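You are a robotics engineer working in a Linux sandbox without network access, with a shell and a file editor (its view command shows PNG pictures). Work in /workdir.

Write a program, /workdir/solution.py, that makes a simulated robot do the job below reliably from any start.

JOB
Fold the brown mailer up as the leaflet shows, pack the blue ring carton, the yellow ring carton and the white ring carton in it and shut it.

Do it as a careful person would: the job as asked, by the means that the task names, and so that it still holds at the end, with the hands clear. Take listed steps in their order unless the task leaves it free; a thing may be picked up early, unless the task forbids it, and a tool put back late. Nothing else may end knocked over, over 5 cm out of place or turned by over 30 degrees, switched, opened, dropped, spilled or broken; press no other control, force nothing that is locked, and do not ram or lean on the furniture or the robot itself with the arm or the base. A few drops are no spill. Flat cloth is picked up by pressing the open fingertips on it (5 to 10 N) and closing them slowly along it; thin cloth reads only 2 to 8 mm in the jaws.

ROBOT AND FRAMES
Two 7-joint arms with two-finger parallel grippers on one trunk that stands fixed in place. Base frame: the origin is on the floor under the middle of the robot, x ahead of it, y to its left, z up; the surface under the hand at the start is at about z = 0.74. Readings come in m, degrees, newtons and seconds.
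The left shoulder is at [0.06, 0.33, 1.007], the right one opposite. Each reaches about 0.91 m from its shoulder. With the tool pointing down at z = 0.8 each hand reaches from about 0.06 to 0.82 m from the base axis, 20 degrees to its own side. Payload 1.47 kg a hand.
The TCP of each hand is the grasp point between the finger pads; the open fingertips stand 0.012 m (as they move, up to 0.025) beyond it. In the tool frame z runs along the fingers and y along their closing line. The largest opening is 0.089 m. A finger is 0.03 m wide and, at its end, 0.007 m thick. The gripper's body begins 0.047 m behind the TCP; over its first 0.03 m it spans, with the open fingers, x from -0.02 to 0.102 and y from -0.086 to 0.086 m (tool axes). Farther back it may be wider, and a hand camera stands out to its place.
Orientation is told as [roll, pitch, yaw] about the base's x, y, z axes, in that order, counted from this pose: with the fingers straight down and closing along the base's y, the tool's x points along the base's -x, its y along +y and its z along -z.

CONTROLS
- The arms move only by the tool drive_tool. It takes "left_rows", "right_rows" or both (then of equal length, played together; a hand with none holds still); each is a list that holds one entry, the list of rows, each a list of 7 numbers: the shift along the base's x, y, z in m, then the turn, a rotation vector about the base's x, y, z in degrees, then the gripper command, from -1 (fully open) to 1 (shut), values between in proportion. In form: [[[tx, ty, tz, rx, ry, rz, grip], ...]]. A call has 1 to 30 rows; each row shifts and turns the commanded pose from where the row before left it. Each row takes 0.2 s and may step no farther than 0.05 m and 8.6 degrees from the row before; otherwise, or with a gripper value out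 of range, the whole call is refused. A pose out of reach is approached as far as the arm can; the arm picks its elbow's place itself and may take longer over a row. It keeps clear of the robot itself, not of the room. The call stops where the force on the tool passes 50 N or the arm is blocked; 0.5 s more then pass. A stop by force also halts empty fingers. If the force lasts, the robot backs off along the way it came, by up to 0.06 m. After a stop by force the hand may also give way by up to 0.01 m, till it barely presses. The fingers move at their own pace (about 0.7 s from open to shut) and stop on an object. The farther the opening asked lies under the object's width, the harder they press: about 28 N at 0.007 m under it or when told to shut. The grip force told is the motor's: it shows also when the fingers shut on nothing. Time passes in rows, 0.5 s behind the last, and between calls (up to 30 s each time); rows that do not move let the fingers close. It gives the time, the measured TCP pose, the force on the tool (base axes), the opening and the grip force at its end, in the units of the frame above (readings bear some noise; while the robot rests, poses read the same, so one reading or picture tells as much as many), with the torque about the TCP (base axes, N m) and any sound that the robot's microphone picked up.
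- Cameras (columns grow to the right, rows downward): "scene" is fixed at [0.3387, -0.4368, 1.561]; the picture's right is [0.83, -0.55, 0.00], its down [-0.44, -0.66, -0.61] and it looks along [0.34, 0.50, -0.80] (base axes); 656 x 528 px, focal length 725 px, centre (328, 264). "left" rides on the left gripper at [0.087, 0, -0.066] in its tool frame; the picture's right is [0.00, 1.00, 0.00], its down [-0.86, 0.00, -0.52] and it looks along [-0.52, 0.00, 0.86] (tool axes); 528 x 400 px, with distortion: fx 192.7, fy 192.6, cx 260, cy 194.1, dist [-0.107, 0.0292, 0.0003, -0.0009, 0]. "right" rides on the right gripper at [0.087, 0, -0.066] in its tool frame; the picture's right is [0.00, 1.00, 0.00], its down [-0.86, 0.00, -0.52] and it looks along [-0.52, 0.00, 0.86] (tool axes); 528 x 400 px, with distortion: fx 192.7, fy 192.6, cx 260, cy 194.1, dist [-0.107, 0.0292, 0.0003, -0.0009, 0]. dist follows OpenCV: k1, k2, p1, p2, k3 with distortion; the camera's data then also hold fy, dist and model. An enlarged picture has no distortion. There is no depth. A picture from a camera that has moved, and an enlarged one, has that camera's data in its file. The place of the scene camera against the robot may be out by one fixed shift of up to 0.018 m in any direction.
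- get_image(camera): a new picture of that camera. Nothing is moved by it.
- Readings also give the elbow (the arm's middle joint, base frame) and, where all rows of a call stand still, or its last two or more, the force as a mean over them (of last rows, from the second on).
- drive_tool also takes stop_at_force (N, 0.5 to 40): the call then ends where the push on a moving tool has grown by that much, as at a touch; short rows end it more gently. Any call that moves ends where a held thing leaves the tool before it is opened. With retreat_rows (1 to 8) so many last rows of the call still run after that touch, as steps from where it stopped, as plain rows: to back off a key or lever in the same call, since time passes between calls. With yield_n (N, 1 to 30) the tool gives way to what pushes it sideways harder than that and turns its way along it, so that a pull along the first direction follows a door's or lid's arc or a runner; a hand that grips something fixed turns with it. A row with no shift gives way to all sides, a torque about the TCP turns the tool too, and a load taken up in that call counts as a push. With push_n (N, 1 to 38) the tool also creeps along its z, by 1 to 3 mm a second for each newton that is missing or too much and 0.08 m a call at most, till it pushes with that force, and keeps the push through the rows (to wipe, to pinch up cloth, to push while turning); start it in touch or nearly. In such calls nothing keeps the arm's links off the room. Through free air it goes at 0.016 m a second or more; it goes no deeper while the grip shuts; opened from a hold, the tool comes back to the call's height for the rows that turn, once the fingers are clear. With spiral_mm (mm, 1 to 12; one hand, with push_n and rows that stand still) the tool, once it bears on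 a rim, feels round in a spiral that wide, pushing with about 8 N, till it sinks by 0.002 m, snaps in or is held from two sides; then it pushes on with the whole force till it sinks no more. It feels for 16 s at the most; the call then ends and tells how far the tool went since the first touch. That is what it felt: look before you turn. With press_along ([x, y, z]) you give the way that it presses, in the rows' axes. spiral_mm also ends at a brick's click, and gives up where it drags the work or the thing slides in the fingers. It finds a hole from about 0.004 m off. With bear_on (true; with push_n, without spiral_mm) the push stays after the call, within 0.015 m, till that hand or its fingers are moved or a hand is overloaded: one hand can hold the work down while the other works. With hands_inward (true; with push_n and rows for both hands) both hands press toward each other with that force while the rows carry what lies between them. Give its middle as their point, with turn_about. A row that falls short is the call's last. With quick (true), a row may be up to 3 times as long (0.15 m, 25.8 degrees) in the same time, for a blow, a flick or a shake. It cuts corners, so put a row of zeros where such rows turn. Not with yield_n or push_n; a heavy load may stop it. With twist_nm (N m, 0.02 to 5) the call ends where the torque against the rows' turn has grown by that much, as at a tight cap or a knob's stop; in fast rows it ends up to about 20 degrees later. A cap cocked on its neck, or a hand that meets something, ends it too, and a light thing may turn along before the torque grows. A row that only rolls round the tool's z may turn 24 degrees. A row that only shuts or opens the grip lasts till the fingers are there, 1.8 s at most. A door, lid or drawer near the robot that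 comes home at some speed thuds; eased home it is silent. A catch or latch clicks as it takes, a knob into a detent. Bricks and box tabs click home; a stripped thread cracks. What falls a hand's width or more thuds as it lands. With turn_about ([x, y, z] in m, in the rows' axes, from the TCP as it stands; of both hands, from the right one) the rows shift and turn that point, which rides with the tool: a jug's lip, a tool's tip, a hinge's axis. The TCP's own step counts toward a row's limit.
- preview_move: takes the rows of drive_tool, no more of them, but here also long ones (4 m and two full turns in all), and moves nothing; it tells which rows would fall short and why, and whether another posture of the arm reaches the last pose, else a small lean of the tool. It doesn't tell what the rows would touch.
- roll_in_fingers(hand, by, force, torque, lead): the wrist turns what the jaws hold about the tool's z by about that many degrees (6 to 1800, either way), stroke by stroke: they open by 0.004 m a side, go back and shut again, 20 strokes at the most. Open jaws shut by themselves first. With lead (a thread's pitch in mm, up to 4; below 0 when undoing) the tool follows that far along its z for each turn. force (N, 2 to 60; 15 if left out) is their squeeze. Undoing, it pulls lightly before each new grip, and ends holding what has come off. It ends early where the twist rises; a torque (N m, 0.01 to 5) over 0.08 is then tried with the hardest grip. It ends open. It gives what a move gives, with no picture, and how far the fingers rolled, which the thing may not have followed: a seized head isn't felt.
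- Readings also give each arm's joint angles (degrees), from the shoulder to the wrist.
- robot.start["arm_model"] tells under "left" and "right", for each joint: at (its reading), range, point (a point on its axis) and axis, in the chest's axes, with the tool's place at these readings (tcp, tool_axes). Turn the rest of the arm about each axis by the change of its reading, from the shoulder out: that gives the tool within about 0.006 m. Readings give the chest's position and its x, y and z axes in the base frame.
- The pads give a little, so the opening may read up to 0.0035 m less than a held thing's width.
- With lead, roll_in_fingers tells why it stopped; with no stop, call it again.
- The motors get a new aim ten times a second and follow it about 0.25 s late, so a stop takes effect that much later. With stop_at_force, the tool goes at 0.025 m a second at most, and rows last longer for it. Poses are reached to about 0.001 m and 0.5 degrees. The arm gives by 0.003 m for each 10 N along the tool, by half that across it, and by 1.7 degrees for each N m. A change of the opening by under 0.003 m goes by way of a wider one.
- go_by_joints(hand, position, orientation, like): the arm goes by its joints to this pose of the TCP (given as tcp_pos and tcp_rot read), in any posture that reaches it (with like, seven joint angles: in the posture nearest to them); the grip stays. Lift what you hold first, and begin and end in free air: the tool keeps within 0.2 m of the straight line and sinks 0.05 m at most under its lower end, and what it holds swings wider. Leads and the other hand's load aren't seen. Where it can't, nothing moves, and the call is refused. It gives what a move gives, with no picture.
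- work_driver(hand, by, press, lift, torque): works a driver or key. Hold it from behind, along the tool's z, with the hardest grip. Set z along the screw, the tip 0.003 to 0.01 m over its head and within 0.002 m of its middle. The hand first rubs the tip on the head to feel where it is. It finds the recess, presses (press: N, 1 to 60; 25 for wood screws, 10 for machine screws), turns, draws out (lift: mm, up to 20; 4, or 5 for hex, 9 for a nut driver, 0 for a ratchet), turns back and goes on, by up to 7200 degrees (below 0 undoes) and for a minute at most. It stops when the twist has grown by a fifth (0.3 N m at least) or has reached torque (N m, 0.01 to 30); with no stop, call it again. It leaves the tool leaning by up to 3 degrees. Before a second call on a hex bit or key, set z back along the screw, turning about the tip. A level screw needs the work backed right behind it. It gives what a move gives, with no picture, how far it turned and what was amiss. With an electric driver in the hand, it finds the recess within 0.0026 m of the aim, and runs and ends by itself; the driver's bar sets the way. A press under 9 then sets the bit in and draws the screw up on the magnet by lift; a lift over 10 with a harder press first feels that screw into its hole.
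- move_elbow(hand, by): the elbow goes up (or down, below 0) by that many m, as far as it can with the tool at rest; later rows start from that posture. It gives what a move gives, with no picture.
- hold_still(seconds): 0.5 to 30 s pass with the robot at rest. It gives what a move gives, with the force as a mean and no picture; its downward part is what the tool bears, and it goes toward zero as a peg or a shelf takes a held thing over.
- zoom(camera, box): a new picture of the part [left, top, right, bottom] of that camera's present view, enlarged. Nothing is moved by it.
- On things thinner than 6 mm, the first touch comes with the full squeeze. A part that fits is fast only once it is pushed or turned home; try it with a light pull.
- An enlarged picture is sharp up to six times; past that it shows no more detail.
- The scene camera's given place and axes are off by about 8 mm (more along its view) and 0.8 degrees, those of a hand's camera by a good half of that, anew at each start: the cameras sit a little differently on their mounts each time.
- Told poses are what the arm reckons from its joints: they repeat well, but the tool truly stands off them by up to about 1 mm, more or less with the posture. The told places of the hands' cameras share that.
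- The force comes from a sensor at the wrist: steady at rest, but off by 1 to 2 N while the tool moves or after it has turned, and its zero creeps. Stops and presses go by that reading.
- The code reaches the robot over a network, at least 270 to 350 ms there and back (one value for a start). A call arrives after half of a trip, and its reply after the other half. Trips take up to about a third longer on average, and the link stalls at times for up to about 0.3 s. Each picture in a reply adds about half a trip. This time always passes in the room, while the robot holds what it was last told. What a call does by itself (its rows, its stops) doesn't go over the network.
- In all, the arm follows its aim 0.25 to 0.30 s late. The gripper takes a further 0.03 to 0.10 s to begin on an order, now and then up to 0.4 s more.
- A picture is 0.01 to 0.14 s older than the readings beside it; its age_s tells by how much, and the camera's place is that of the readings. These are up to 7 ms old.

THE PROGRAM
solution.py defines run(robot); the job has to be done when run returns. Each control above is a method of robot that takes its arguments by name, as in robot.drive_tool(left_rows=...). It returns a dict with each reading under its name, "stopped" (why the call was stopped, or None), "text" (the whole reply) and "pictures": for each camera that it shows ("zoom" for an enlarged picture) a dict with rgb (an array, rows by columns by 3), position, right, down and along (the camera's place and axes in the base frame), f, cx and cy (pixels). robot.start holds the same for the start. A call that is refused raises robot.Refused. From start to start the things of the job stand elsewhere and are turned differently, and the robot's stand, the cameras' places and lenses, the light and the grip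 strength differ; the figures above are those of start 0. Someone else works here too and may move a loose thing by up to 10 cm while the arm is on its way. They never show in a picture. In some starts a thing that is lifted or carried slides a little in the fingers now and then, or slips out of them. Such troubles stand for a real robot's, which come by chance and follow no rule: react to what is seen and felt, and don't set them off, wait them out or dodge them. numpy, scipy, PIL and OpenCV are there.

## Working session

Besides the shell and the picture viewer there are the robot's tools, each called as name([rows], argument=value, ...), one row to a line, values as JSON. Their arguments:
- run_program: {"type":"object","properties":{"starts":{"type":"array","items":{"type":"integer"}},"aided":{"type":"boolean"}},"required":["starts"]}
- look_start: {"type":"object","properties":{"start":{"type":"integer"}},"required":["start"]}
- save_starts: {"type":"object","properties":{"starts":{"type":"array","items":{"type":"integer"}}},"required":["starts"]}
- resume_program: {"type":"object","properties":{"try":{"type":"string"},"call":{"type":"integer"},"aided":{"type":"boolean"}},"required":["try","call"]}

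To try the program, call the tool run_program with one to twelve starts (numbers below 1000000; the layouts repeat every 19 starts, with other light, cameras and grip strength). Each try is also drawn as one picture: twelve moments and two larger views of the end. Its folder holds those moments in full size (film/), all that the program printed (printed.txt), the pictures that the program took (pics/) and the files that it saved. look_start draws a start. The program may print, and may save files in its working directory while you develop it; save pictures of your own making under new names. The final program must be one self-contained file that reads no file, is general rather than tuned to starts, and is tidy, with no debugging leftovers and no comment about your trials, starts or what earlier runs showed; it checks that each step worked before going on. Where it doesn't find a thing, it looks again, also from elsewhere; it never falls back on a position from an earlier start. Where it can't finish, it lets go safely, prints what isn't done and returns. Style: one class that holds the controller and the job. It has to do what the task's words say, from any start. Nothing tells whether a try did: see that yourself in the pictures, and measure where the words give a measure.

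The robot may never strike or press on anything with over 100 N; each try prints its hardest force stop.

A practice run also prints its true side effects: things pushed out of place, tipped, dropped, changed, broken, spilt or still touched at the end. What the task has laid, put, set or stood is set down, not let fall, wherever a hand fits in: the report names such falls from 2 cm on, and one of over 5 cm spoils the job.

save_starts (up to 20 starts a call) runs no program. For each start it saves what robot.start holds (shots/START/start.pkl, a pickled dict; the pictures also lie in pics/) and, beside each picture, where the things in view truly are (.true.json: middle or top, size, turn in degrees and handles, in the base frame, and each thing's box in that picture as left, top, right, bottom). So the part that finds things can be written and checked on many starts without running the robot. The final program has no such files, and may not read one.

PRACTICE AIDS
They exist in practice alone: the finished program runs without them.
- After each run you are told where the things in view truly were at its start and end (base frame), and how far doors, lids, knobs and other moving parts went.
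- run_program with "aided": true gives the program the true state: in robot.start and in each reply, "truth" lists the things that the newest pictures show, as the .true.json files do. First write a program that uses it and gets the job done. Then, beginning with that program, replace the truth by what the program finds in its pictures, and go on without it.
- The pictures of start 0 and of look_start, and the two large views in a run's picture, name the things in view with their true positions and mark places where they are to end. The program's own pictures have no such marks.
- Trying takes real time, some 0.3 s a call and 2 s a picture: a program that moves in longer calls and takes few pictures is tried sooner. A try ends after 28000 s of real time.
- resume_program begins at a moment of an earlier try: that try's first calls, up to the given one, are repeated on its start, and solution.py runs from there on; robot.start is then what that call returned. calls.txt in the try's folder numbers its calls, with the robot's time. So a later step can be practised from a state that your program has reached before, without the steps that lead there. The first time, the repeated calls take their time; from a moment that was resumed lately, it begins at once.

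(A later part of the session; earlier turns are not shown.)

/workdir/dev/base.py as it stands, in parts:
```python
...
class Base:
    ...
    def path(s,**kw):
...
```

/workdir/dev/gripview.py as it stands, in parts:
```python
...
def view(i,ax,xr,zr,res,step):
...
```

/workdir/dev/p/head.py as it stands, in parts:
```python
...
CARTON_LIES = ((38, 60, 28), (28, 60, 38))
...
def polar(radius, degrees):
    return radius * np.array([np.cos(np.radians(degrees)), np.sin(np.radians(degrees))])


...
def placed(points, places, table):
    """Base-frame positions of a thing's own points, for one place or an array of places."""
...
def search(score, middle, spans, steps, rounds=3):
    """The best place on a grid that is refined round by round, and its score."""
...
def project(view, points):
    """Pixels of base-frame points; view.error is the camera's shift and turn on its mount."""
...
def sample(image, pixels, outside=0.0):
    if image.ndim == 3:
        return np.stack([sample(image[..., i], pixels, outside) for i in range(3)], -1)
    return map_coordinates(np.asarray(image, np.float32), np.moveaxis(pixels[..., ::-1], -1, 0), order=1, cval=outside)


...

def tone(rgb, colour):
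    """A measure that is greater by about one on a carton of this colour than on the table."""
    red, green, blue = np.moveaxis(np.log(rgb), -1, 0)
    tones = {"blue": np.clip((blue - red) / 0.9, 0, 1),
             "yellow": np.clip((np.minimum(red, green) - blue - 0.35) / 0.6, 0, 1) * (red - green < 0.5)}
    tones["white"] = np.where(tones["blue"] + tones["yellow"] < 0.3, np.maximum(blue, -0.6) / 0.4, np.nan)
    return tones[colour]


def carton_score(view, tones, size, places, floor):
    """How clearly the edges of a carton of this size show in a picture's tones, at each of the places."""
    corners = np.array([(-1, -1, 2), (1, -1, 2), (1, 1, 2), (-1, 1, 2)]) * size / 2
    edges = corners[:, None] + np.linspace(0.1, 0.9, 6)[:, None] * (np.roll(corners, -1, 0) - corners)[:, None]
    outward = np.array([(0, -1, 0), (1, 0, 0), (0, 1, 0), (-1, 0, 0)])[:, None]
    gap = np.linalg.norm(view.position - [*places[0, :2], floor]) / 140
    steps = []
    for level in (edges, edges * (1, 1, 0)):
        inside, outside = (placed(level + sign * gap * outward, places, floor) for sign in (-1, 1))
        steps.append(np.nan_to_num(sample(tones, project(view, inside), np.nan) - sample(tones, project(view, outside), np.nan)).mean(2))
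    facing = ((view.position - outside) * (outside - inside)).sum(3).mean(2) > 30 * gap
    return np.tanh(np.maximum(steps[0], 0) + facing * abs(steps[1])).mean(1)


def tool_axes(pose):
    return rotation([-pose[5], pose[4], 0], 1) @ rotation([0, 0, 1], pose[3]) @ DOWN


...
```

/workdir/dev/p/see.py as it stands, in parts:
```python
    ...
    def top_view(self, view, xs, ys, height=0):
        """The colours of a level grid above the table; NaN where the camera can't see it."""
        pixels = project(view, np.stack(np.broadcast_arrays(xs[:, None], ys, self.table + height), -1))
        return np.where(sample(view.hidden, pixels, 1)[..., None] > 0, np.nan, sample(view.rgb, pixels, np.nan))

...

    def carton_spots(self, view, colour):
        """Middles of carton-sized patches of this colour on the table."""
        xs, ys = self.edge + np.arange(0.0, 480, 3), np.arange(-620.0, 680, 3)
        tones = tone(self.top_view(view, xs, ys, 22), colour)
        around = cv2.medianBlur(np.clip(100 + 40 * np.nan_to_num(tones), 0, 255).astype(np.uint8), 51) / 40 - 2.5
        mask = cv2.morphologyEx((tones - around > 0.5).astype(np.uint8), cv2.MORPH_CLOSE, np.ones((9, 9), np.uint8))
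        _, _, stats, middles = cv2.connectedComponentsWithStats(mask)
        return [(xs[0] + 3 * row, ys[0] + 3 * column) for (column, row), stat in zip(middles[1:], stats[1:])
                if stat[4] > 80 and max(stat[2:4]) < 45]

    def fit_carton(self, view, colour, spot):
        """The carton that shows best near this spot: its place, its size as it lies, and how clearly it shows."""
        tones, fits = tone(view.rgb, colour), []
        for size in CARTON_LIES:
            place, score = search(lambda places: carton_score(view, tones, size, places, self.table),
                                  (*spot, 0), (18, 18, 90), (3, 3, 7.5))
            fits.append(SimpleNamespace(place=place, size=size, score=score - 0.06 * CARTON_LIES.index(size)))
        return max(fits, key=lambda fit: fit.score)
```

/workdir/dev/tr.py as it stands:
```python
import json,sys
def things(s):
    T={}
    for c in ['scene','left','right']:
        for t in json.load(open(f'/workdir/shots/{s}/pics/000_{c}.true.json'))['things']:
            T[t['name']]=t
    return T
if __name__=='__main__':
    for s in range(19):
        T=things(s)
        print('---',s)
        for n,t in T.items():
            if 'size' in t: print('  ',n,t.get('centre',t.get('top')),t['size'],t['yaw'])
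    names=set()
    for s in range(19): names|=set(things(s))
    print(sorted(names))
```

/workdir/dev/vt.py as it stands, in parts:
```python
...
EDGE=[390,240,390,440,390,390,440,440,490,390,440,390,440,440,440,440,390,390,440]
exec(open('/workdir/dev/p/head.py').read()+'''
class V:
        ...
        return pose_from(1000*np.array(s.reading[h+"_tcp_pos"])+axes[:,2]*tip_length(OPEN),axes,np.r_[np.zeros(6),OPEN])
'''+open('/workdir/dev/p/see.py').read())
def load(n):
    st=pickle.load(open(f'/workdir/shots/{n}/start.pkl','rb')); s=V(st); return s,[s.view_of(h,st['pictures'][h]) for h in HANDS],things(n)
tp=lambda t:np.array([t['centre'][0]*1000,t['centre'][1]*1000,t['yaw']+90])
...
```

```bash
cd /workdir/dev; cat > /tmp/c.py <<'E'
import sys; sys.path.insert(0,'/workdir/dev')
from vt import *
from PIL import Image
rows=[]
for c,h in (('blue',0),('yellow',0),('yellow',1),('white',1)):
    r=[]
    for n in (0,1,3,4,8,9,12,14,16,17):
        s,vs,T=load(n); v=vs[h]; m=tp(T[c+' ring carton']); u=project(v,np.r_[m[:2],754.])
        im=cv2.getRectSubPix(s.reading['pictures'][v.hand]['rgb'],(56,56),tuple(np.clip(u,0,[527,399]))); r.append(cv2.resize(im,(150,150),interpolation=cv2.INTER_CUBIC))
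    rows.append(np.hstack(r))
Image.fromarray(np.vstack(rows)).save('/workdir/view/m.png')
E
python /tmp/c.py
```

```text
(no output)
```

View /workdir/view/m.png

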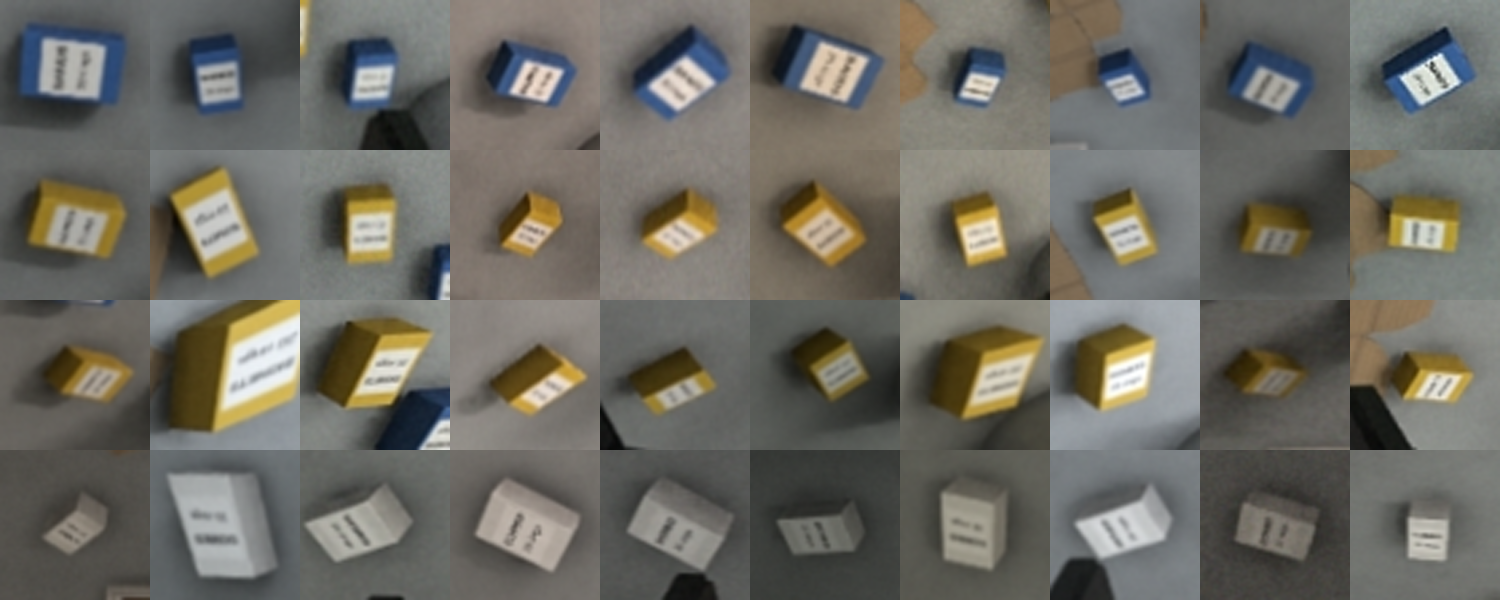

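```bash
cd /workdir/dev; python - <<'E'
h=open('p/head.py').read()
a=h.index('def tone('); b=h.index('def carton_score')
h=h[:a]+'''def tone(rgb, colour, ground):
    """How much like this colour each pixel is, from 0 to 1; white is judged against the ground's brightness."""
    red, green, blue = np.moveaxis(np.log(rgb), -1, 0)
    tones = {"blue": (blue - red) / 0.9,
             "yellow": (np.minimum(red, green) - blue - 0.35) / 0.6 * (red - green < 0.5),
             "white": (np.minimum(red, blue) - np.log(ground)) / 0.45}
    return np.clip(tones[colour], 0, 1)


'''+h[b:]
h=h.replace("return np.tanh(np.maximum(steps[0], 0) + facing * abs(steps[1])).mean(1)","return np.tanh(1.5 * (steps[0] + facing * steps[1])).mean(1)")
open('p/head.py','w').write(h)
s=open('p/see.py').read()
a=s.index('    def carton_spots')
s=s[:a]+'''    def carton_spots(self, view, colour):
        """Middles of carton-sized patches of this colour on the table."""
        xs, ys = self.edge + np.arange(0.0, 460, 3), np.arange(-620.0, 680, 3)
        top = np.nan_to_num(self.top_view(view, xs, ys, 20), nan=0.9)
        ground = cv2.medianBlur(np.clip(100 * top[..., 1], 1, 255).astype(np.uint8), 51) / 100
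        mask = cv2.morphologyEx(np.uint8(tone(top, colour, ground) > 0.5), cv2.MORPH_CLOSE, np.ones((13, 13), np.uint8))
        _, _, stats, middles = cv2.connectedComponentsWithStats(mask)
        spots = [(xs[0], ys[0]) + 3 * middle[::-1] for middle, stat in zip(middles, stats) if stat[4] > 80 and max(stat[2:4]) < 50]
        labels = self.carton_spots(view, "blue") + self.carton_spots(view, "yellow") if colour == "white" else []
        return [spot for spot in spots if all(np.linalg.norm(spot - label) > 35 for label in labels)]

    def fit_carton(self, view, colour, spot):
        """The carton that shows best near this spot: its place, its size as it lies, and how clearly it shows."""
        ring = np.array([(*spot + polar(65, angle), self.table) for angle in range(0, 360, 10)])
        ground = np.percentile(sample(view.rgb[..., 1], project(view, ring), 0.5), 65)
        tones = np.maximum(tone(view.rgb, colour, ground), tone(view.rgb, "white", ground))
        tones, fits = cv2.morphologyEx(tones, cv2.MORPH_CLOSE, np.ones((7, 7), np.uint8)), []
        for size in CARTON_LIES:
            place, score = search(lambda places: carton_score(view, tones, size, places, self.table),
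                                  (*spot, 0), (18, 18, 90), (3, 3, 7.5))
            fits.append(SimpleNamespace(place=place, size=size, score=score - 0.06 * CARTON_LIES.index(size)))
        return max(fits, key=lambda fit: fit.score)
'''
open('p/see.py','w').write(s)
E
export OMP_NUM_THREADS=1 OPENBLAS_NUM_THREADS=1; python vt.py 0 10 > /tmp/a & python vt.py 10 19 > /tmp/b; wait; cat /tmp/a /tmp/b | sed 's/edge.*1s |b/|b/'
```

```text
0 |b l0.74:9/-1 r0.74:7/2 |y l0.77:7/1 r0.66:32/-3 |w l0.03:X(298,488) l0.79:8/6 r0.07:X(135,532) r0.48:X(213,349) r0.38:X(314,505) r0.83:7/-2 2s
1 |b l0.70:8/-1 r0.73:7/-3 |y l0.83:10/2 r0.69:21/-89 |w l0.19:X(304,654) r0.83:8/1 r0.07:X(314,465) 2s
2 |b l0.67:2/0 |y l0.69:2/7 r0.66:X(241,135) |w r0.89:1/-0 2s
3 |b l0.63:5/-2 r0.53:14/-34 |y l0.65:17/3 r0.71:6/2 |w l0.83:11/-3 r0.17:X(138,-574) r0.83:9/-3 r0.27:X(453,-199) 2s
4 |b l0.73:2/3 |y l0.66:6/-41 r0.69:4/-13 |w l0.82:1/-1 l0.25:X(193,662) l0.65:X(315,635) r0.79:0/-1 r0.05:X(189,266) r0.10:X(346,386) 2s
5 |b l0.65:4/8 |y l0.73:1/4 r0.64:36/-1 |w l0.53:18/85 l0.04:X(198,627) l0.31:X(325,497) r0.22:X(201,-564) r0.89:1/0 r0.32:X(454,-37) 2s
6 |b l0.51:1/-4 r0.61:2/-4 |y l0.73:9/7 r0.63:3/24 |w l0.77:5/-3 r0.06:X(130,440) r0.13:X(118,-605) r0.80:4/-1 2s
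7 |b l0.71:10/-3* |y l0.64:10/2 r0.56:X(310,287) |w l0.73:11/-2 l0.34:X(430,398) l0.24:X(444,262) r0.05:X(65,423) r0.18:X(149,-528) r0.12:X(164,484) r0.77:11/-1 r0.12:X(312,605) r0.43:X(342,315) r0.31:X(424,391) r0.44:X(443,165) 3s
8 |b l0.66:2/-3 r0.77:5/1 |y l0.60:3/-38 r0.69:9/-8 |w l0.46:X(304,667) r0.07:X(116,426) r0.18:X(55,-600) r0.80:3/0 2s
9 |b l0.72:2/1 r0.79:0/-2 |y l0.71:4/-3 r0.74:29/6 |w l0.10:X(4,246) l0.20:X(5,356) l0.01:X(24,636) l0.28:X(195,660) l0.38:2/-4 l0.00:X(240,342) l0.61:X(314,628) l0.01:X(428,-610) r0.87:2/-2 r0.48:X(224,262) 3s
10 |b l0.70:7/3 r0.63:8/6 |y l0.65:13/4 r0.68:24/-3 |w l0.79:7/4 r0.82:6/-0 r0.46:X(275,347) 2s
11 |b l0.79:6/-1 r0.72:8/2 |y r0.64:X(364,227) |w r0.80:11/-2 r0.47:X(388,257) 2s
12 |b l0.59:2/1 |y l0.66:14/1 r0.72:2/0 |w l0.52:X(176,387) l0.84:2/-1 l0.06:X(202,578) l0.35:X(449,19) r0.45:X(143,402) r0.88:2/0 r0.54:X(297,316) r0.11:X(327,557) r0.38:X(450,88) 2s
13 |b l0.55:10/6 r0.61:14/-3 |y l0.62:11/88 r0.58:27/14 |w l0.81:7/3 l0.53:X(239,254) l0.46:X(318,586) r0.06:X(160,460) r0.87:8/3 r0.46:X(405,191) 2s
14 |b l0.65:3/2 r0.62:5/0 |y l0.62:14/-2 r0.64:12/86 |w l0.85:2/-1 l0.02:X(199,585) l0.42:X(311,667) r0.04:X(134,454) r0.84:3/-1 r0.50:X(333,295) r0.40:X(386,222) 2s
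15 |b l0.67:3/3 r0.71:5/-2 |y l0.64:23/9 r0.66:11/89 |w l0.40:X(334,250) l0.75:8/1 r0.05:X(140,481) r0.17:X(350,172) r0.82:7/-2 r0.39:X(450,62) 2s
16 |b l0.73:3/4 |y l0.59:26/9 r0.63:X(327,410) |w l0.50:3/10 r0.88:3/-1 r0.50:X(205,348) r0.30:X(348,443) 2s
17 |b l0.76:4/0 r0.73:4/1 |y l0.76:2/8 r0.64:2/45 |w l0.41:X(234,670) l0.58:X(312,625) l0.81:3/0 r0.04:X(139,387) r0.51:X(319,121) r0.87:3/0 r0.24:X(434,622) 2s
18 |b l0.70:3/7 r0.67:4/3 |y l0.71:3/-7 r0.62:X(275,311) |w l0.84:4/-1 r0.81:4/-0 r0.10:X(312,552) 2s
```

```bash
cd /workdir/dev; cat > /tmp/c.py <<'E'
import sys; sys.path.insert(0,'/workdir/dev')
import vt
from vt import *
from PIL import Image
rows=[]; keep={}; cs=vt.carton_score
def spy(view,tones,*a): keep['t']=tones; return cs(view,tones,*a)
vt.carton_score=spy
for c,h in (('blue',0),('yellow',0),('yellow',1),('white',1)):
    r=[]
    for n in (0,1,3,4,8,9,12,14,16,17):
        s,vs,T=load(n); v=vs[h]; m=tp(T[c+' ring carton']); u=np.clip(project(v,np.r_[m[:2],754.]),0,[527,399]); f=s.fit_carton(v,c,m[:2])
        im=cv2.getRectSubPix(np.uint8(255*keep['t']),(56,56),tuple(u)); im=cv2.cvtColor(cv2.resize(im,(150,150),interpolation=cv2.INTER_CUBIC),cv2.COLOR_GRAY2RGB)
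        for z,col in ((0,(0,200,0)),(2,(255,0,0))):
            P=(project(v,placed(np.array([(-1,-1,z),(1,-1,z),(1,1,z),(-1,1,z)])*f.size/2,f.place,740))-u)*150/56+75; cv2.polylines(im,[np.int32(P)],True,col)
        r.append(im)
    rows.append(np.hstack(r))
Image.fromarray(np.vstack(rows)).save('/workdir/view/m.png')
E
python /tmp/c.py
```

```text
(no output)
```

View /workdir/view/m.png

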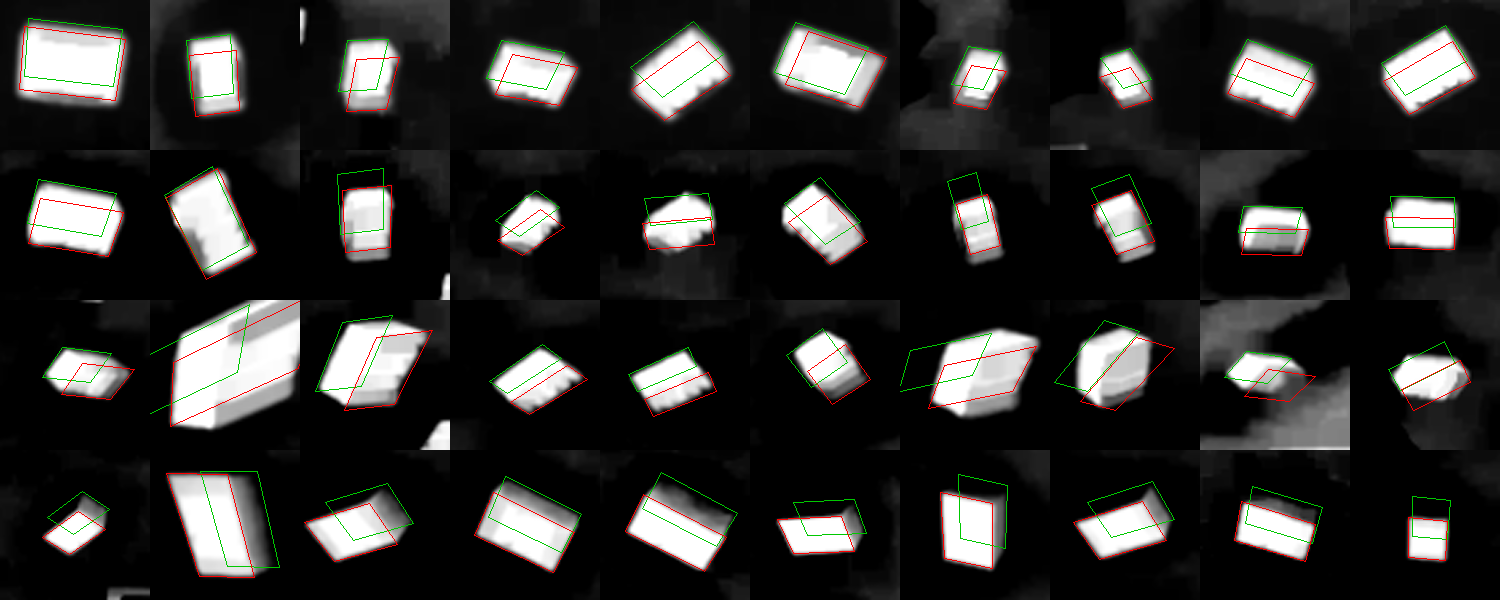

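```bash
cd /workdir/dev; python - <<'E'
h=open('p/head.py').read()
a=h.index('def carton_score'); b=h.index('def tool_axes')
h=h[:a]+'''def carton_score(view, tones, sides, size, places, floor):
    """How clearly a carton's edges show in a picture's tones at each of the places; sides is the tone of its sides."""
    corners = np.array([(-1, -1, 2), (1, -1, 2), (1, 1, 2), (-1, 1, 2)]) * size / 2
    steps, middles = [], []
    for level in (corners, corners * (1, 1, 0)):
        starts = project(view, placed(level, places, floor))[:, :, None]
        edges = np.roll(starts, -1, 1) - starts
        pixels = starts + np.linspace(0.07, 0.93, 7)[:, None] * edges
        outward = edges[..., ::-1] * (-1, 1) / np.linalg.norm(edges + 1e-9, axis=-1, keepdims=True)
        steps.append(sum(sample(tones, pixels - gap * outward) - sample(tones, pixels + gap * outward, 1) for gap in (1.2, 2.5)).mean(2) / 2)
        middles.append(pixels)
    facing = ((middles[1] - middles[0]) * outward).sum(3).mean(2) > 0
    return np.where(facing, (1 - sides) * steps[0] + sides * steps[1], steps[0]).mean(1)


'''+h[b:]
h=h.replace("- blue - 0.35) / 0.6 *","- blue - 0.4) / 0.4 *")
open('p/head.py','w').write(h)
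s=open('p/see.py').read()
s=s.replace("carton_score(view, tones, size,","carton_score(view, tones, sides, size,").replace("        for size in CARTON_LIES:","        sides = 0.2 if colour == \"white\" else 1\n        for size in CARTON_LIES:")
open('p/see.py','w').write(s)
E
export OMP_NUM_THREADS=1 OPENBLAS_NUM_THREADS=1; python vt.py 0 10 > /tmp/a & python vt.py 10 19 > /tmp/b; wait; cat /tmp/a /tmp/b | sed 's/edge.*1s |b/|b/; s/ [lr]-\?0\.[0-3][0-9]:X([-0-9,]*)//g'
```

```text
0 |b l0.66:6/0 r0.62:6/1 |y l0.79:6/1 r0.63:4/-0 |w l0.68:7/2 r0.73:7/2 2s
1 |b l0.60:7/-2 r0.63:5/-1 |y l0.78:9/2 r0.54:7/-0 |w r0.69:8/1 2s
2 |b l0.63:2/1 |y l0.78:1/3 r0.37:9/-74 |w r0.91:1/-0 2s
3 |b l0.60:5/-2 r0.36:13/4* |y l0.58:7/0 r0.71:5/-1 |w l0.68:10/3 r0.73:9/-1 2s
4 |b l0.67:3/2 |y l0.71:2/-0 r0.70:6/-4 |w l0.68:1/-1 l0.54:X(315,635) r0.72:1/-1 2s
5 |b l0.63:3/1 |y l0.78:2/3 r0.33:38/6 |w l0.37:18/86 r0.86:1/-1 2s
6 |b l0.53:3/-2 r0.54:3/-3 |y l0.69:5/1* r0.55:3/1 |w l0.65:4/3 r0.68:4/1 2s
7 |b l0.65:8/0 |y l0.70:10/5 r0.57:9/1 |w l0.61:11/-0 r0.69:10/-0 3s
8 |b l0.61:4/0 r0.65:5/2 |y l0.60:7/2 r0.71:6/-2 |w r0.81:3/-2 2s
9 |b l0.56:1/1 r0.59:1/6 |y l0.71:1/3 r0.63:4/-2 |w l0.15:32/43 l0.45:X(314,628) r0.78:2/2 3s
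10 |b l0.66:8/2 r0.57:9/3 |y l0.65:8/3 r0.51:11/11 |w l0.74:6/-0 r0.76:6/1 2s
11 |b l0.67:6/0 r0.62:8/-2 |y r0.67:10/8 |w r0.68:10/2 2s
12 |b l0.52:2/-1 |y l0.52:4/12 r0.68:3/-2 |w l0.71:2/-1 r0.80:1/0 3s
13 |b l0.46:8/1 r0.58:15/0 |y l0.68:14/-5 r0.69:14/-1 |w l0.68:8/-0 l0.40:X(239,254) r0.84:8/-1 2s
14 |b l0.61:4/2 r0.53:4/-2 |y l0.60:3/4 r0.55:3/3 |w l0.72:3/2 r0.73:3/0 3s
15 |b l0.59:4/2 r0.63:6/-1 |y l0.47:16/5 r0.58:12/5 |w l0.57:7/-1 r0.74:7/-2 2s
16 |b l0.69:2/2 |y l0.67:1/6 r0.46:4/65 |w l0.28:21/69 r0.83:3/0 r0.41:X(205,348) 2s
17 |b l0.71:5/0 r0.62:5/-1 |y l0.83:2/2 r0.65:5/2 |w l0.41:X(312,625) l0.68:4/0 r0.85:3/-3 2s
18 |b l0.66:3/0 r0.50:4/-2 |y l0.76:4/-3 r0.61:7/14 |w l0.74:3/-0 r0.80:4/-0 2s
```

save_starts(starts=[1007,1008,1009,1010,1011,1012,1013,1014,1015,1016,1017,1018,1019,1020,1021,1022,1023,1024,1025])

```text
shots/1007: start.pkl, pics/000_scene.true.json, pics/000_right.true.json, pics/000_left.true.json
shots/1008: start.pkl, pics/000_scene.true.json, pics/000_right.true.json, pics/000_left.true.json
shots/1009: start.pkl, pics/000_scene.true.json, pics/000_right.true.json, pics/000_left.true.json
shots/1010: start.pkl, pics/000_scene.true.json, pics/000_right.true.json, pics/000_left.true.json
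shots/1011: start.pkl, pics/000_scene.true.json, pics/000_right.true.json, pics/000_left.true.json
shots/1012: start.pkl, pics/000_scene.true.json, pics/000_right.true.json, pics/000_left.true.json
shots/1013: start.pkl, pics/000_scene.true.json, pics/000_right.true.json, pics/000_left.true.json
shots/1014: start.pkl, pics/000_scene.true.json, pics/000_right.true.json, pics/000_left.true.json
shots/1015: start.pkl, pics/000_scene.true.json, pics/000_right.true.json, pics/000_left.true.json
shots/1016: start.pkl, pics/000_scene.true.json, pics/000_right.true.json, pics/000_left.true.json
shots/1017: start.pkl, pics/000_scene.true.json, pics/000_right.true.json, pics/000_left.true.json
shots/1018: start.pkl, pics/000_scene.true.json, pics/000_right.true.json, pics/000_left.true.json
shots/1019: start.pkl, pics/000_scene.true.json, pics/000_right.true.json, pics/000_left.true.json
shots/1020: start.pkl, pics/000_scene.true.json, pics/000_right.true.json, pics/000_left.true.json
shots/1021: start.pkl, pics/000_scene.true.json, pics/000_right.true.json, pics/000_left.true.json
shots/1022: start.pkl, pics/000_scene.true.json, pics/000_right.true.json, pics/000_left.true.json
shots/1023: start.pkl, pics/000_scene.true.json, pics/000_right.true.json, pics/000_left.true.json
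shots/1024: start.pkl, pics/000_scene.true.json, pics/000_right.true.json, pics/000_left.true.json
shots/1025: start.pkl, pics/000_scene.true.json, pics/000_right.true.json, pics/000_left.true.json
```

```bash
cd /workdir/dev; export OMP_NUM_THREADS=1 OPENBLAS_NUM_THREADS=1; python vt.py 1007 1017 > /tmp/a & python vt.py 1017 1026 > /tmp/b; wait; cat /tmp/a /tmp/b | sed 's/ [lr]-\?0\.[0-3][0-9]:X([-0-9,]*)//g'; python -c "
from tr import things
import numpy as np
for n in range(19):
    a,b=things(n),things(1007+n); print(n,[np.round(1000*(np.array(a[k]['centre'])-b[k]['centre'])).tolist() for k in ('brown mailer','white ring carton')],end=' ')
"
```

```text
1007 edge -9 -2 [10.  -4.7 -0.6] [ 5.6 -1.7 -0.4] q0.99 1s |b l0.67:6/-1 r0.53:7/-1 |y l0.80:7/-1 r0.41:20/-13 |w l0.72:6/0 r0.69:6/1 2s
1008 edge -6 -6 [-1.9 -8.8 -0.2] [-0.6 -0.4  0.2] q0.97 1s |b l0.61:1/2 r0.37:3/-4* |y l0.79:1/0 r0.60:2/-2 |w r0.74:3/1 2s
1009 edge -8 -10 [  3.7 -16.6   1.4] [-1.9 -3.5  0.1] q0.99 1s |b l0.65:3/2 r0.57:0/2 |y l0.73:3/1 r0.41:19/-6 |w r0.81:6/-1 2s
1010 edge -8 -9 [-3.1 -4.6  0. ] [-1.2  0.5 -0.5] q0.98 1s |b l0.58:3/0 r0.38:8/-30 |y r0.58:5/-3 |w l0.71:2/3 r0.71:3/0 2s
1011 edge -14 -9 [-11.3 -11.7  -1.6] [-1.6 -3.3  0.3] q0.99 1s |b l0.52:2/2 |y l0.58:2/-1 r0.66:2/-8 |w r0.77:4/-3 2s
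1012 edge -18 -11 [-7.3 -1.3  0. ] [-3.  -1.1 -0.6] q0.99 1s |b l0.65:3/1 r0.69:3/4 |y l0.74:1/7 r0.66:1/0 |w l0.69:5/-1 r0.79:6/2 2s
1013 edge -6 -5 [ -2.4 -16.2  -0.6] [1.9 1.9 0.2] q0.98 1s |b l0.66:5/-0 r0.60:7/-1 |y l0.76:5/-0 r0.63:7/3 |w r0.76:2/1 2s
1014 edge -7 -8 [ 4.4  2.  -0.1] [-0.2 -6.3 -0.1] q0.98 1s |b l0.69:5/-0 |y l0.77:6/6 r0.45:19/-13 |w l0.65:7/0 r0.65:7/0 2s
1015 edge -9 -9 [1.1 1.8 0.2] [-1.3 -3.7 -0.7] q0.98 1s |b l0.62:2/-1 r0.63:1/2 |y l0.63:6/2 r0.66:5/-3 |w l0.71:5/-1 r0.82:6/1 3s
1016 edge -3 -3 [ 5.8 -4.6  0.1] [ 3.2 -4.4 -0.5] q0.99 1s |b l0.66:5/1 |y l0.72:5/-0 r0.56:7/-2 |w l0.17:32/39 r0.75:3/1 2s
1017 edge -7 -4 [ 4.7 -6.2  1.4] [ 5.4 -3.1  0. ] q0.98 1s |b r0.43:9/35 |y r0.46:15/9 |w r0.69:7/0 2s
1018 edge 0 -2 [6.3 2.9 0. ] [ 6.4 -5.1  0.4] q0.99 1s |b l0.66:5/1 |y r0.63:8/6 |w r0.70:8/1 2s
1019 edge -4 -5 [ 4.3 -6.7  0.6] [4.5 0.9 0.3] q0.97 1s |b l0.48:4/-1 r0.52:10/-2 |y l0.43:4/8 r0.57:13/2 |w l0.61:4/-2 r0.32:31/-88* 2s
1020 edge -5 -5 [ 4.6 -4.9 -0.4] [ 3.3 -2.3 -0.5] q0.98 1s |b l0.50:2/0 r0.60:9/-1 |y l0.67:10/-7 r0.42:31/-62* |w l0.68:3/-2 r0.78:3/-1 2s
1021 edge -3 -5 [ -0.2 -12.7   0.7] [ 2.8 -2.  -0.2] q0.95 1s |b l0.50:5/2 r0.50:8/-2 |y l0.48:4/8 r0.54:2/-46 |w l0.70:5/3 r0.72:3/0 2s
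1022 edge -7 -7 [ 0.8 -7.7  0.8] [ 0.8 -0.2  0.1] q0.99 1s |b l0.67:2/-1 r0.59:4/-0 |y l0.53:2/-1 |w l0.66:2/-2 r0.79:1/-4 r0.49:X(449,651) 3s
1023 edge -2 -5 [ 4.4 -8.  -0.1] [ 2.1 -2.7  0.2] q0.98 1s |b l0.69:2/-2 r0.51:6/-2 |y r0.38:17/-13 |w r0.80:4/1 2s
1024 edge -4 -4 [ 4.9  6.6 -0.9] [ 3.9 -1.1  0.1] q0.96 1s |b l0.64:5/0 r0.55:7/5 |y l0.79:4/3 r0.54:5/47 |w l0.46:X(313,631) l0.67:5/-1 r0.78:5/-4 2s
1025 edge -1 -2 [ 2.  -7.3  0. ] [ 4.6  1.1 -0.6] q0.97 1s |b l0.65:5/-1 r0.65:7/-0 |y l0.76:7/0 r0.74:9/1 |w l0.23:24/69 r0.74:3/-1 2s
0 [[0.0, 0.0, 0.0], [0.0, 0.0, 0.0]] 1 [[0.0, 0.0, 0.0], [0.0, 0.0, 0.0]] 2 [[0.0, 0.0, 0.0], [0.0, 0.0, 0.0]] 3 [[0.0, 0.0, 0.0], [0.0, 0.0, 0.0]] 4 [[0.0, 0.0, 0.0], [0.0, 0.0, 0.0]] 5 [[0.0, 0.0, 0.0], [0.0, 0.0, 0.0]] 6 [[0.0, 0.0, 0.0], [0.0, 0.0, 0.0]] 7 [[1.0, -1.0, 0.0], [0.0, 0.0, 0.0]] 8 [[0.0, 0.0, 0.0], [0.0, 0.0, 0.0]] 9 [[0.0, 0.0, 0.0], [0.0, 0.0, 0.0]] 10 [[0.0, 0.0, 0.0], [0.0, 0.0, 0.0]] 11 [[0.0, 0.0, 0.0], [0.0, 0.0, 0.0]] 12 [[0.0, 0.0, 0.0], [0.0, 0.0, 0.0]] 13 [[0.0, 0.0, 0.0], [0.0, 0.0, 0.0]] 14 [[0.0, 0.0, 0.0], [0.0, 0.0, 0.0]] 15 [[0.0, 0.0, 0.0], [0.0, 0.0, 0.0]] 16 [[0.0, 0.0, 0.0], [0.0, 0.0, 0.0]] 17 [[0.0, 0.0, 0.0], [0.0, 0.0, 0.0]] 18 [[0.0, 0.0, 0.0], [0.0, 0.0, 0.0]] 
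```

```bash
cd /workdir; tail -22 runs/033_start16/log.txt; head -32 runs/033_start16/log.txt; cat runs/025_start1/log.txt | tail -25
```

```text
flap done t467 L(-92 -27 35)f(0 1 5)w9.7 R(62 49 217)f(2 -1 1)w29.9 M(0.1 2.0 1.0)0.0/0 tuck=54 
twisted t479 L(-93 -28 34)f(1 0 6)w9.7 R(88 50 129)f(3 -3 -0)w3.3 M(0.0 1.0 2.0)0.0/0 lid=-14 Rw=84 
behind t487 L(-93 -28 34)f(0 -1 6)w9.7 R(136 87 101)f(2 -2 -1)w42.0 M(0.0 0.0 1.0)0.0/0 Rw=42 
wing t489 L(-93 -28 34)f(-0 -1 6)w9.7 R(123 75 105)f(3 -1 -1)w42.0 M(0.0 0.0 1.0)0.0/0 Rw=45 
wing t490 L(-93 -28 34)f(-0 -0 6)w9.7 R(111 71 106)f(3 -2 -1)w42.0 M(0.0 0.0 1.0)0.0/0 Rw=64 
wing t492 L(-93 -28 34)f(0 -0 5)w9.7 R(95 71 106)f(5 -2 0)w42.0 M(0.0 1.0 1.0)0.0/0 Rw=90 
in t494 L(-94 -28 34)f(-1 -0 6)w9.7 R(69 70 107)f(6 -1 -1)w18.5 M(-1.0 1.0 2.0)0.0/0 Rw=145 
flat t495 L(-94 -28 34)f(-2 -1 6)w9.7 R(68 73 106)f(5 -0 -1)w6.4 M(-1.0 0.0 1.0)0.0/0 lid=-13 Rw=172 
wing done t498 L(-94 -28 34)f(-1 -1 7)w9.7 R(140 66 108)f(2 -2 -1)w41.6 M(-1.0 0.0 1.0)0.0/0 Rw=91 
over t513 L(-214 100 43)f(-3 3 -1)w80.1 R(11 121 188)f(1 -2 1)w29.7 M(0.0 0.0 1.0)0.0/0 lid=-16 Lt=88 
wings in t518 L(-214 100 43)f(-4 3 -0)w80.1 R(10 -28 143)f(1 -1 3)w29.9 M(0.0 0.0 1.0)0.0/0 lid=37 tuck=70 
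backed t523 L(-8 76 33)f(-4 3 -1)w80.1 R(11 -37 128)f(1 -3 3)w29.9 M(0.0 0.0 1.0)0.0/0 B=91 lid=46 tuck=68 
tuck t524 L(-9 76 33)f(-3 3 -0)w80.1 R(11 -30 119)f(2 -4 3)w40.5 M(-1.0 1.0 1.0)0.0/0 tuck=86 
tuck t526 L(-9 76 33)f(-4 4 -1)w80.1 R(11 -20 113)f(2 -5 3)w50.8 M(-0.9 3.0 1.0)1.0/0 lid=48 tuck=95 
tuck t527 L(-9 76 33)f(-3 4 -0)w80.1 R(11 -15 106)f(3 -5 4)w60.5 M(-0.9 3.0 1.0)1.0/0 lid=51 tuck=102 
tuck t530 L(-9 76 33)f(-4 4 -0)w80.3 R(11 -14 93)f(2 -5 3)w71.3 M(-0.9 4.0 1.0)1.0/0 lid=58 
tuck t531 L(-9 76 33)f(-4 5 -1)w80.3 R(11 -17 77)f(2 -5 2)w71.3 M(-0.9 4.0 1.0)1.0/0 lid=67 tuck=100 
tucked t533 L(-9 76 33)f(-4 6 -1)w80.1 R(11 -17 71)f(3 -4 8)w68.4 M(-0.9 4.0 1.0)1.0/0 lid=71 tuck=98 
lost hold t534 L(-8 75 33)f(-3 3 -0)w80.1 R(12 -23 70)f(2 -3 0)w66.0 M(-1.0 -1.0 1.0)0.0/0 lid=74 
pressed t537 L(-8 76 34)f(-4 3 -0)w80.1 R(9 -69 59)f(1 -1 5)w66.4 M(-5.2 -33.8 1.0)-10.0/0 lid=90 tuck=89 
shut t538 L(-8 76 34)f(-3 3 -1)w80.1 R(10 -70 106)f(2 -2 0)w66.0 M(-5.2 -33.8 1.0)-10.0/0 
end t542 L(-9 77 125)f(-4 3 -0)w80.1 R(10 -69 106)f(1 -2 0)w66.0 M(-5.2 -33.8 1.0)-10.0/0 
ears pinched t197 L(-93 7 29)f(-0 0 0)w3.3 R(56 -56 24)f(1 -2 4)w2.9 M(-0.0 2.0 1.0)0.0/0 F=90 B=67 Lfe=89 Lbe=89 Lo=38 Lt=1 Li=1 Rfe=84 Rbe=79  <left joints allow a turn about the tool's z of:[10.0, -360.0]> <right joints allow a turn about the tool's z of:[90.0, -290.0]>
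ears down t202 L(-93 4 3)f(-1 -4 25)w3.3 R(56 -56 24)f(-1 0 3)w3.3 M(-0.0 2.0 1.0)-1.0/0 B=92 Lo=13 
base held t210 L(-93 4 3)f(-0 -1 21)w3.3 R(7 -1 5)f(1 -8 28)w31.9 M(0.0 3.0 1.0)0.0/0 lid=-26 
easing t212 L(-93 4 5)f(2 2 -3)w3.3 R(7 -0 6)f(1 -7 28)w31.7 M(0.0 3.0 1.0)0.0/0 F=87 B=90 lid=-18 Lo=23 
easing t213 L(-93 4 6)f(2 3 -5)w3.3 R(7 -0 6)f(0 -7 28)w31.7 M(0.0 3.0 1.0)0.0/0 F=86 B=88 lid=-16 
easing t215 L(-93 4 7)f(2 3 -5)w3.3 R(7 -0 6)f(0 -6 28)w31.7 M(0.0 3.0 1.0)0.0/0 
eased t216 L(-93 4 7)f(2 3 -6)w3.3 R(7 0 6)f(0 -6 28)w31.7 M(0.0 3.0 1.0)0.0/0 
lost hold t220 L(-94 4 10)f(-0 -1 -0)w3.3 R(12 -3 24)f(2 -1 3)w29.9 M(0.1 4.0 4.0)0.0/0 F=85 B=88 
clamped t244 L(-93 5 9)f(-1 1 -2)w3.3 R(91 2 3)f(1 -1 19)w2.9 M(-0.9 4.0 2.0)0.0/1 Lbe=90 Rfe=90 Rbe=90 
second t249 L(-258 -3 14)f(0 0 0)w60.1 R(92 2 3)f(0 -2 19)w2.9 M(-0.9 4.0 2.0)0.0/0 Rw=8 
upright t253 L(-140 -3 84)f(-1 0 0)w60.1 R(92 2 3)f(1 -2 19)w2.9 M(-0.9 4.0 2.0)0.0/0 Lbe=89 Lo=86 Lt=4 Li=4 
over t256 L(-84 -3 56)f(-1 1 2)w60.7 R(92 2 3)f(0 -2 19)w2.9 M(-0.9 4.0 1.0)0.0/0 Lbe=90 Lo=90 Lt=73 Li=12 
roll110 t258 L(-77 -3 40)f(-0 0 2)w55.7 R(92 2 3)f(0 -2 19)w2.9 M(-0.9 4.0 1.0)0.0/0 Lt=95 Li=11 
roll150 t260 L(-82 -2 18)f(-1 0 3)w32.8 R(92 3 3)f(0 -1 19)w2.9 M(-0.9 5.0 1.0)0.0/0 Lt=96 Li=51 
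roll166 t263 L(-86 -2 16)f(-1 -1 8)w24.0 R(92 3 3)f(0 -1 19)w2.9 M(-0.9 5.0 1.0)0.0/0 Lo=89 Li=64 
roll180 t264 L(-89 -2 17)f(3 -2 10)w19.1 R(92 3 3)f(1 -2 19)w2.9 M(-0.9 5.0 1.0)0.0/0 Lt=83 Li=83 
squeezed t265 L(-89 -2 17)f(1 -2 10)w19.1 R(92 3 3)f(-0 -1 19)w2.9 M(-0.9 5.0 1.0)0.0/0 Li=84 
rocked t268 L(-94 -3 17)f(-3 -0 3)w9.2 R(92 3 3)f(1 -2 19)w2.9 M(-0.9 4.0 1.0)0.0/0 Lt=73 Li=107 
leaned t272 L(-93 27 23)f(-1 -2 2)w9.9 R(92 3 3)f(1 -1 19)w2.9 M(-0.9 6.0 1.0)-1.0/0 Lt=84 Li=96  [heard: click, click] <heard:click, click>
seated t275 L(-93 28 14)f(-2 -1 26)w9.9 R(92 3 3)f(0 -0 18)w2.9 M(-0.9 6.0 1.0)-1.0/0 Lt=91 Li=90 
let t279 L(-93 -3 24)f(-0 0 0)w29.9 R(92 3 3)f(1 -1 19)w2.9 M(-0.9 5.0 2.0)0.0/0 Lt=90 
free t284 L(-93 -3 24)f(-1 -0 2)w9.7 R(92 1 5)f(0 -0 0)w12.1 M(0.1 6.0 2.0)0.0/0 Rfe=85 Rbe=85 
tilted t288 L(-96 -3 26)f(-0 0 -0)w9.7 R(264 -3 5)f(0 -0 -0)w60.1 M(-0.9 6.0 15.0)0.0/7 
preload t290 L(-98 -3 26)f(-4 0 -1)w9.7 R(250 -3 8)f(4 -0 0)w59.2 M(-2.9 6.1 13.0)0.0/6 Ro=2 
half t292 L(-93 -2 24)f(-1 0 3)w9.7 R(211 -3 54)f(1 0 -1)w60.1 M(0.2 7.0 3.0)0.0/1 Lo=90 Ro=38 Rt=10 Ri=9 
upright t295 L(-93 -3 24)f(-1 1 2)w9.7 R(140 -3 84)f(1 -0 -0)w60.1 M(0.1 6.0 2.0)0.0/1 Rfe=89 Rbe=89 Ro=84 Rt=7 Ri=6 
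over t298 L(-93 -3 24)f(-2 -0 3)w9.7 R(82 -3 56)f(2 0 2)w60.7 M(-0.9 6.0 2.0)0.0/0 Rfe=90 Rbe=90 Ro=90 Rt=72 Ri=12 
roll110 t300 L(-93 -3 24)f(-2 -1 6)w9.7 R(77 -3 40)f(1 -0 2)w55.7 M(-0.8 7.0 1.0)0.0/0 Rt=94 Ri=13 
roll150 t302 L(-93 -3 24)f(-0 -0 4)w9.7 R(81 -3 17)f(-1 -1 2)w32.8 M(0.1 6.0 2.0)0.0/0 Rt=97 Ri=50 
roll166 t304 L(-93 -2 24)f(-2 0 3)w9.7 R(85 -2 16)f(-0 -1 6)w23.5 M(-0.8 7.0 1.0)0.0/0 Ro=89 Rt=96 Ri=64 
roll180 t305 L(-92 -3 24)f(1 1 0)w9.7 R(88 -2 17)f(-2 -0 5)w18.7 M(0.2 7.0 1.0)0.0/0 Lo=90 Rt=82 Ri=85 
squeezed t307 L(-94 -2 24)f(-2 1 1)w9.7 R(92 -2 17)f(1 -1 8)w9.2 M(-0.8 7.0 1.0)0.0/0 Ro=90 Rt=71 Ri=109 cat: runs/025_start1/log.txt: No such file or directory
```

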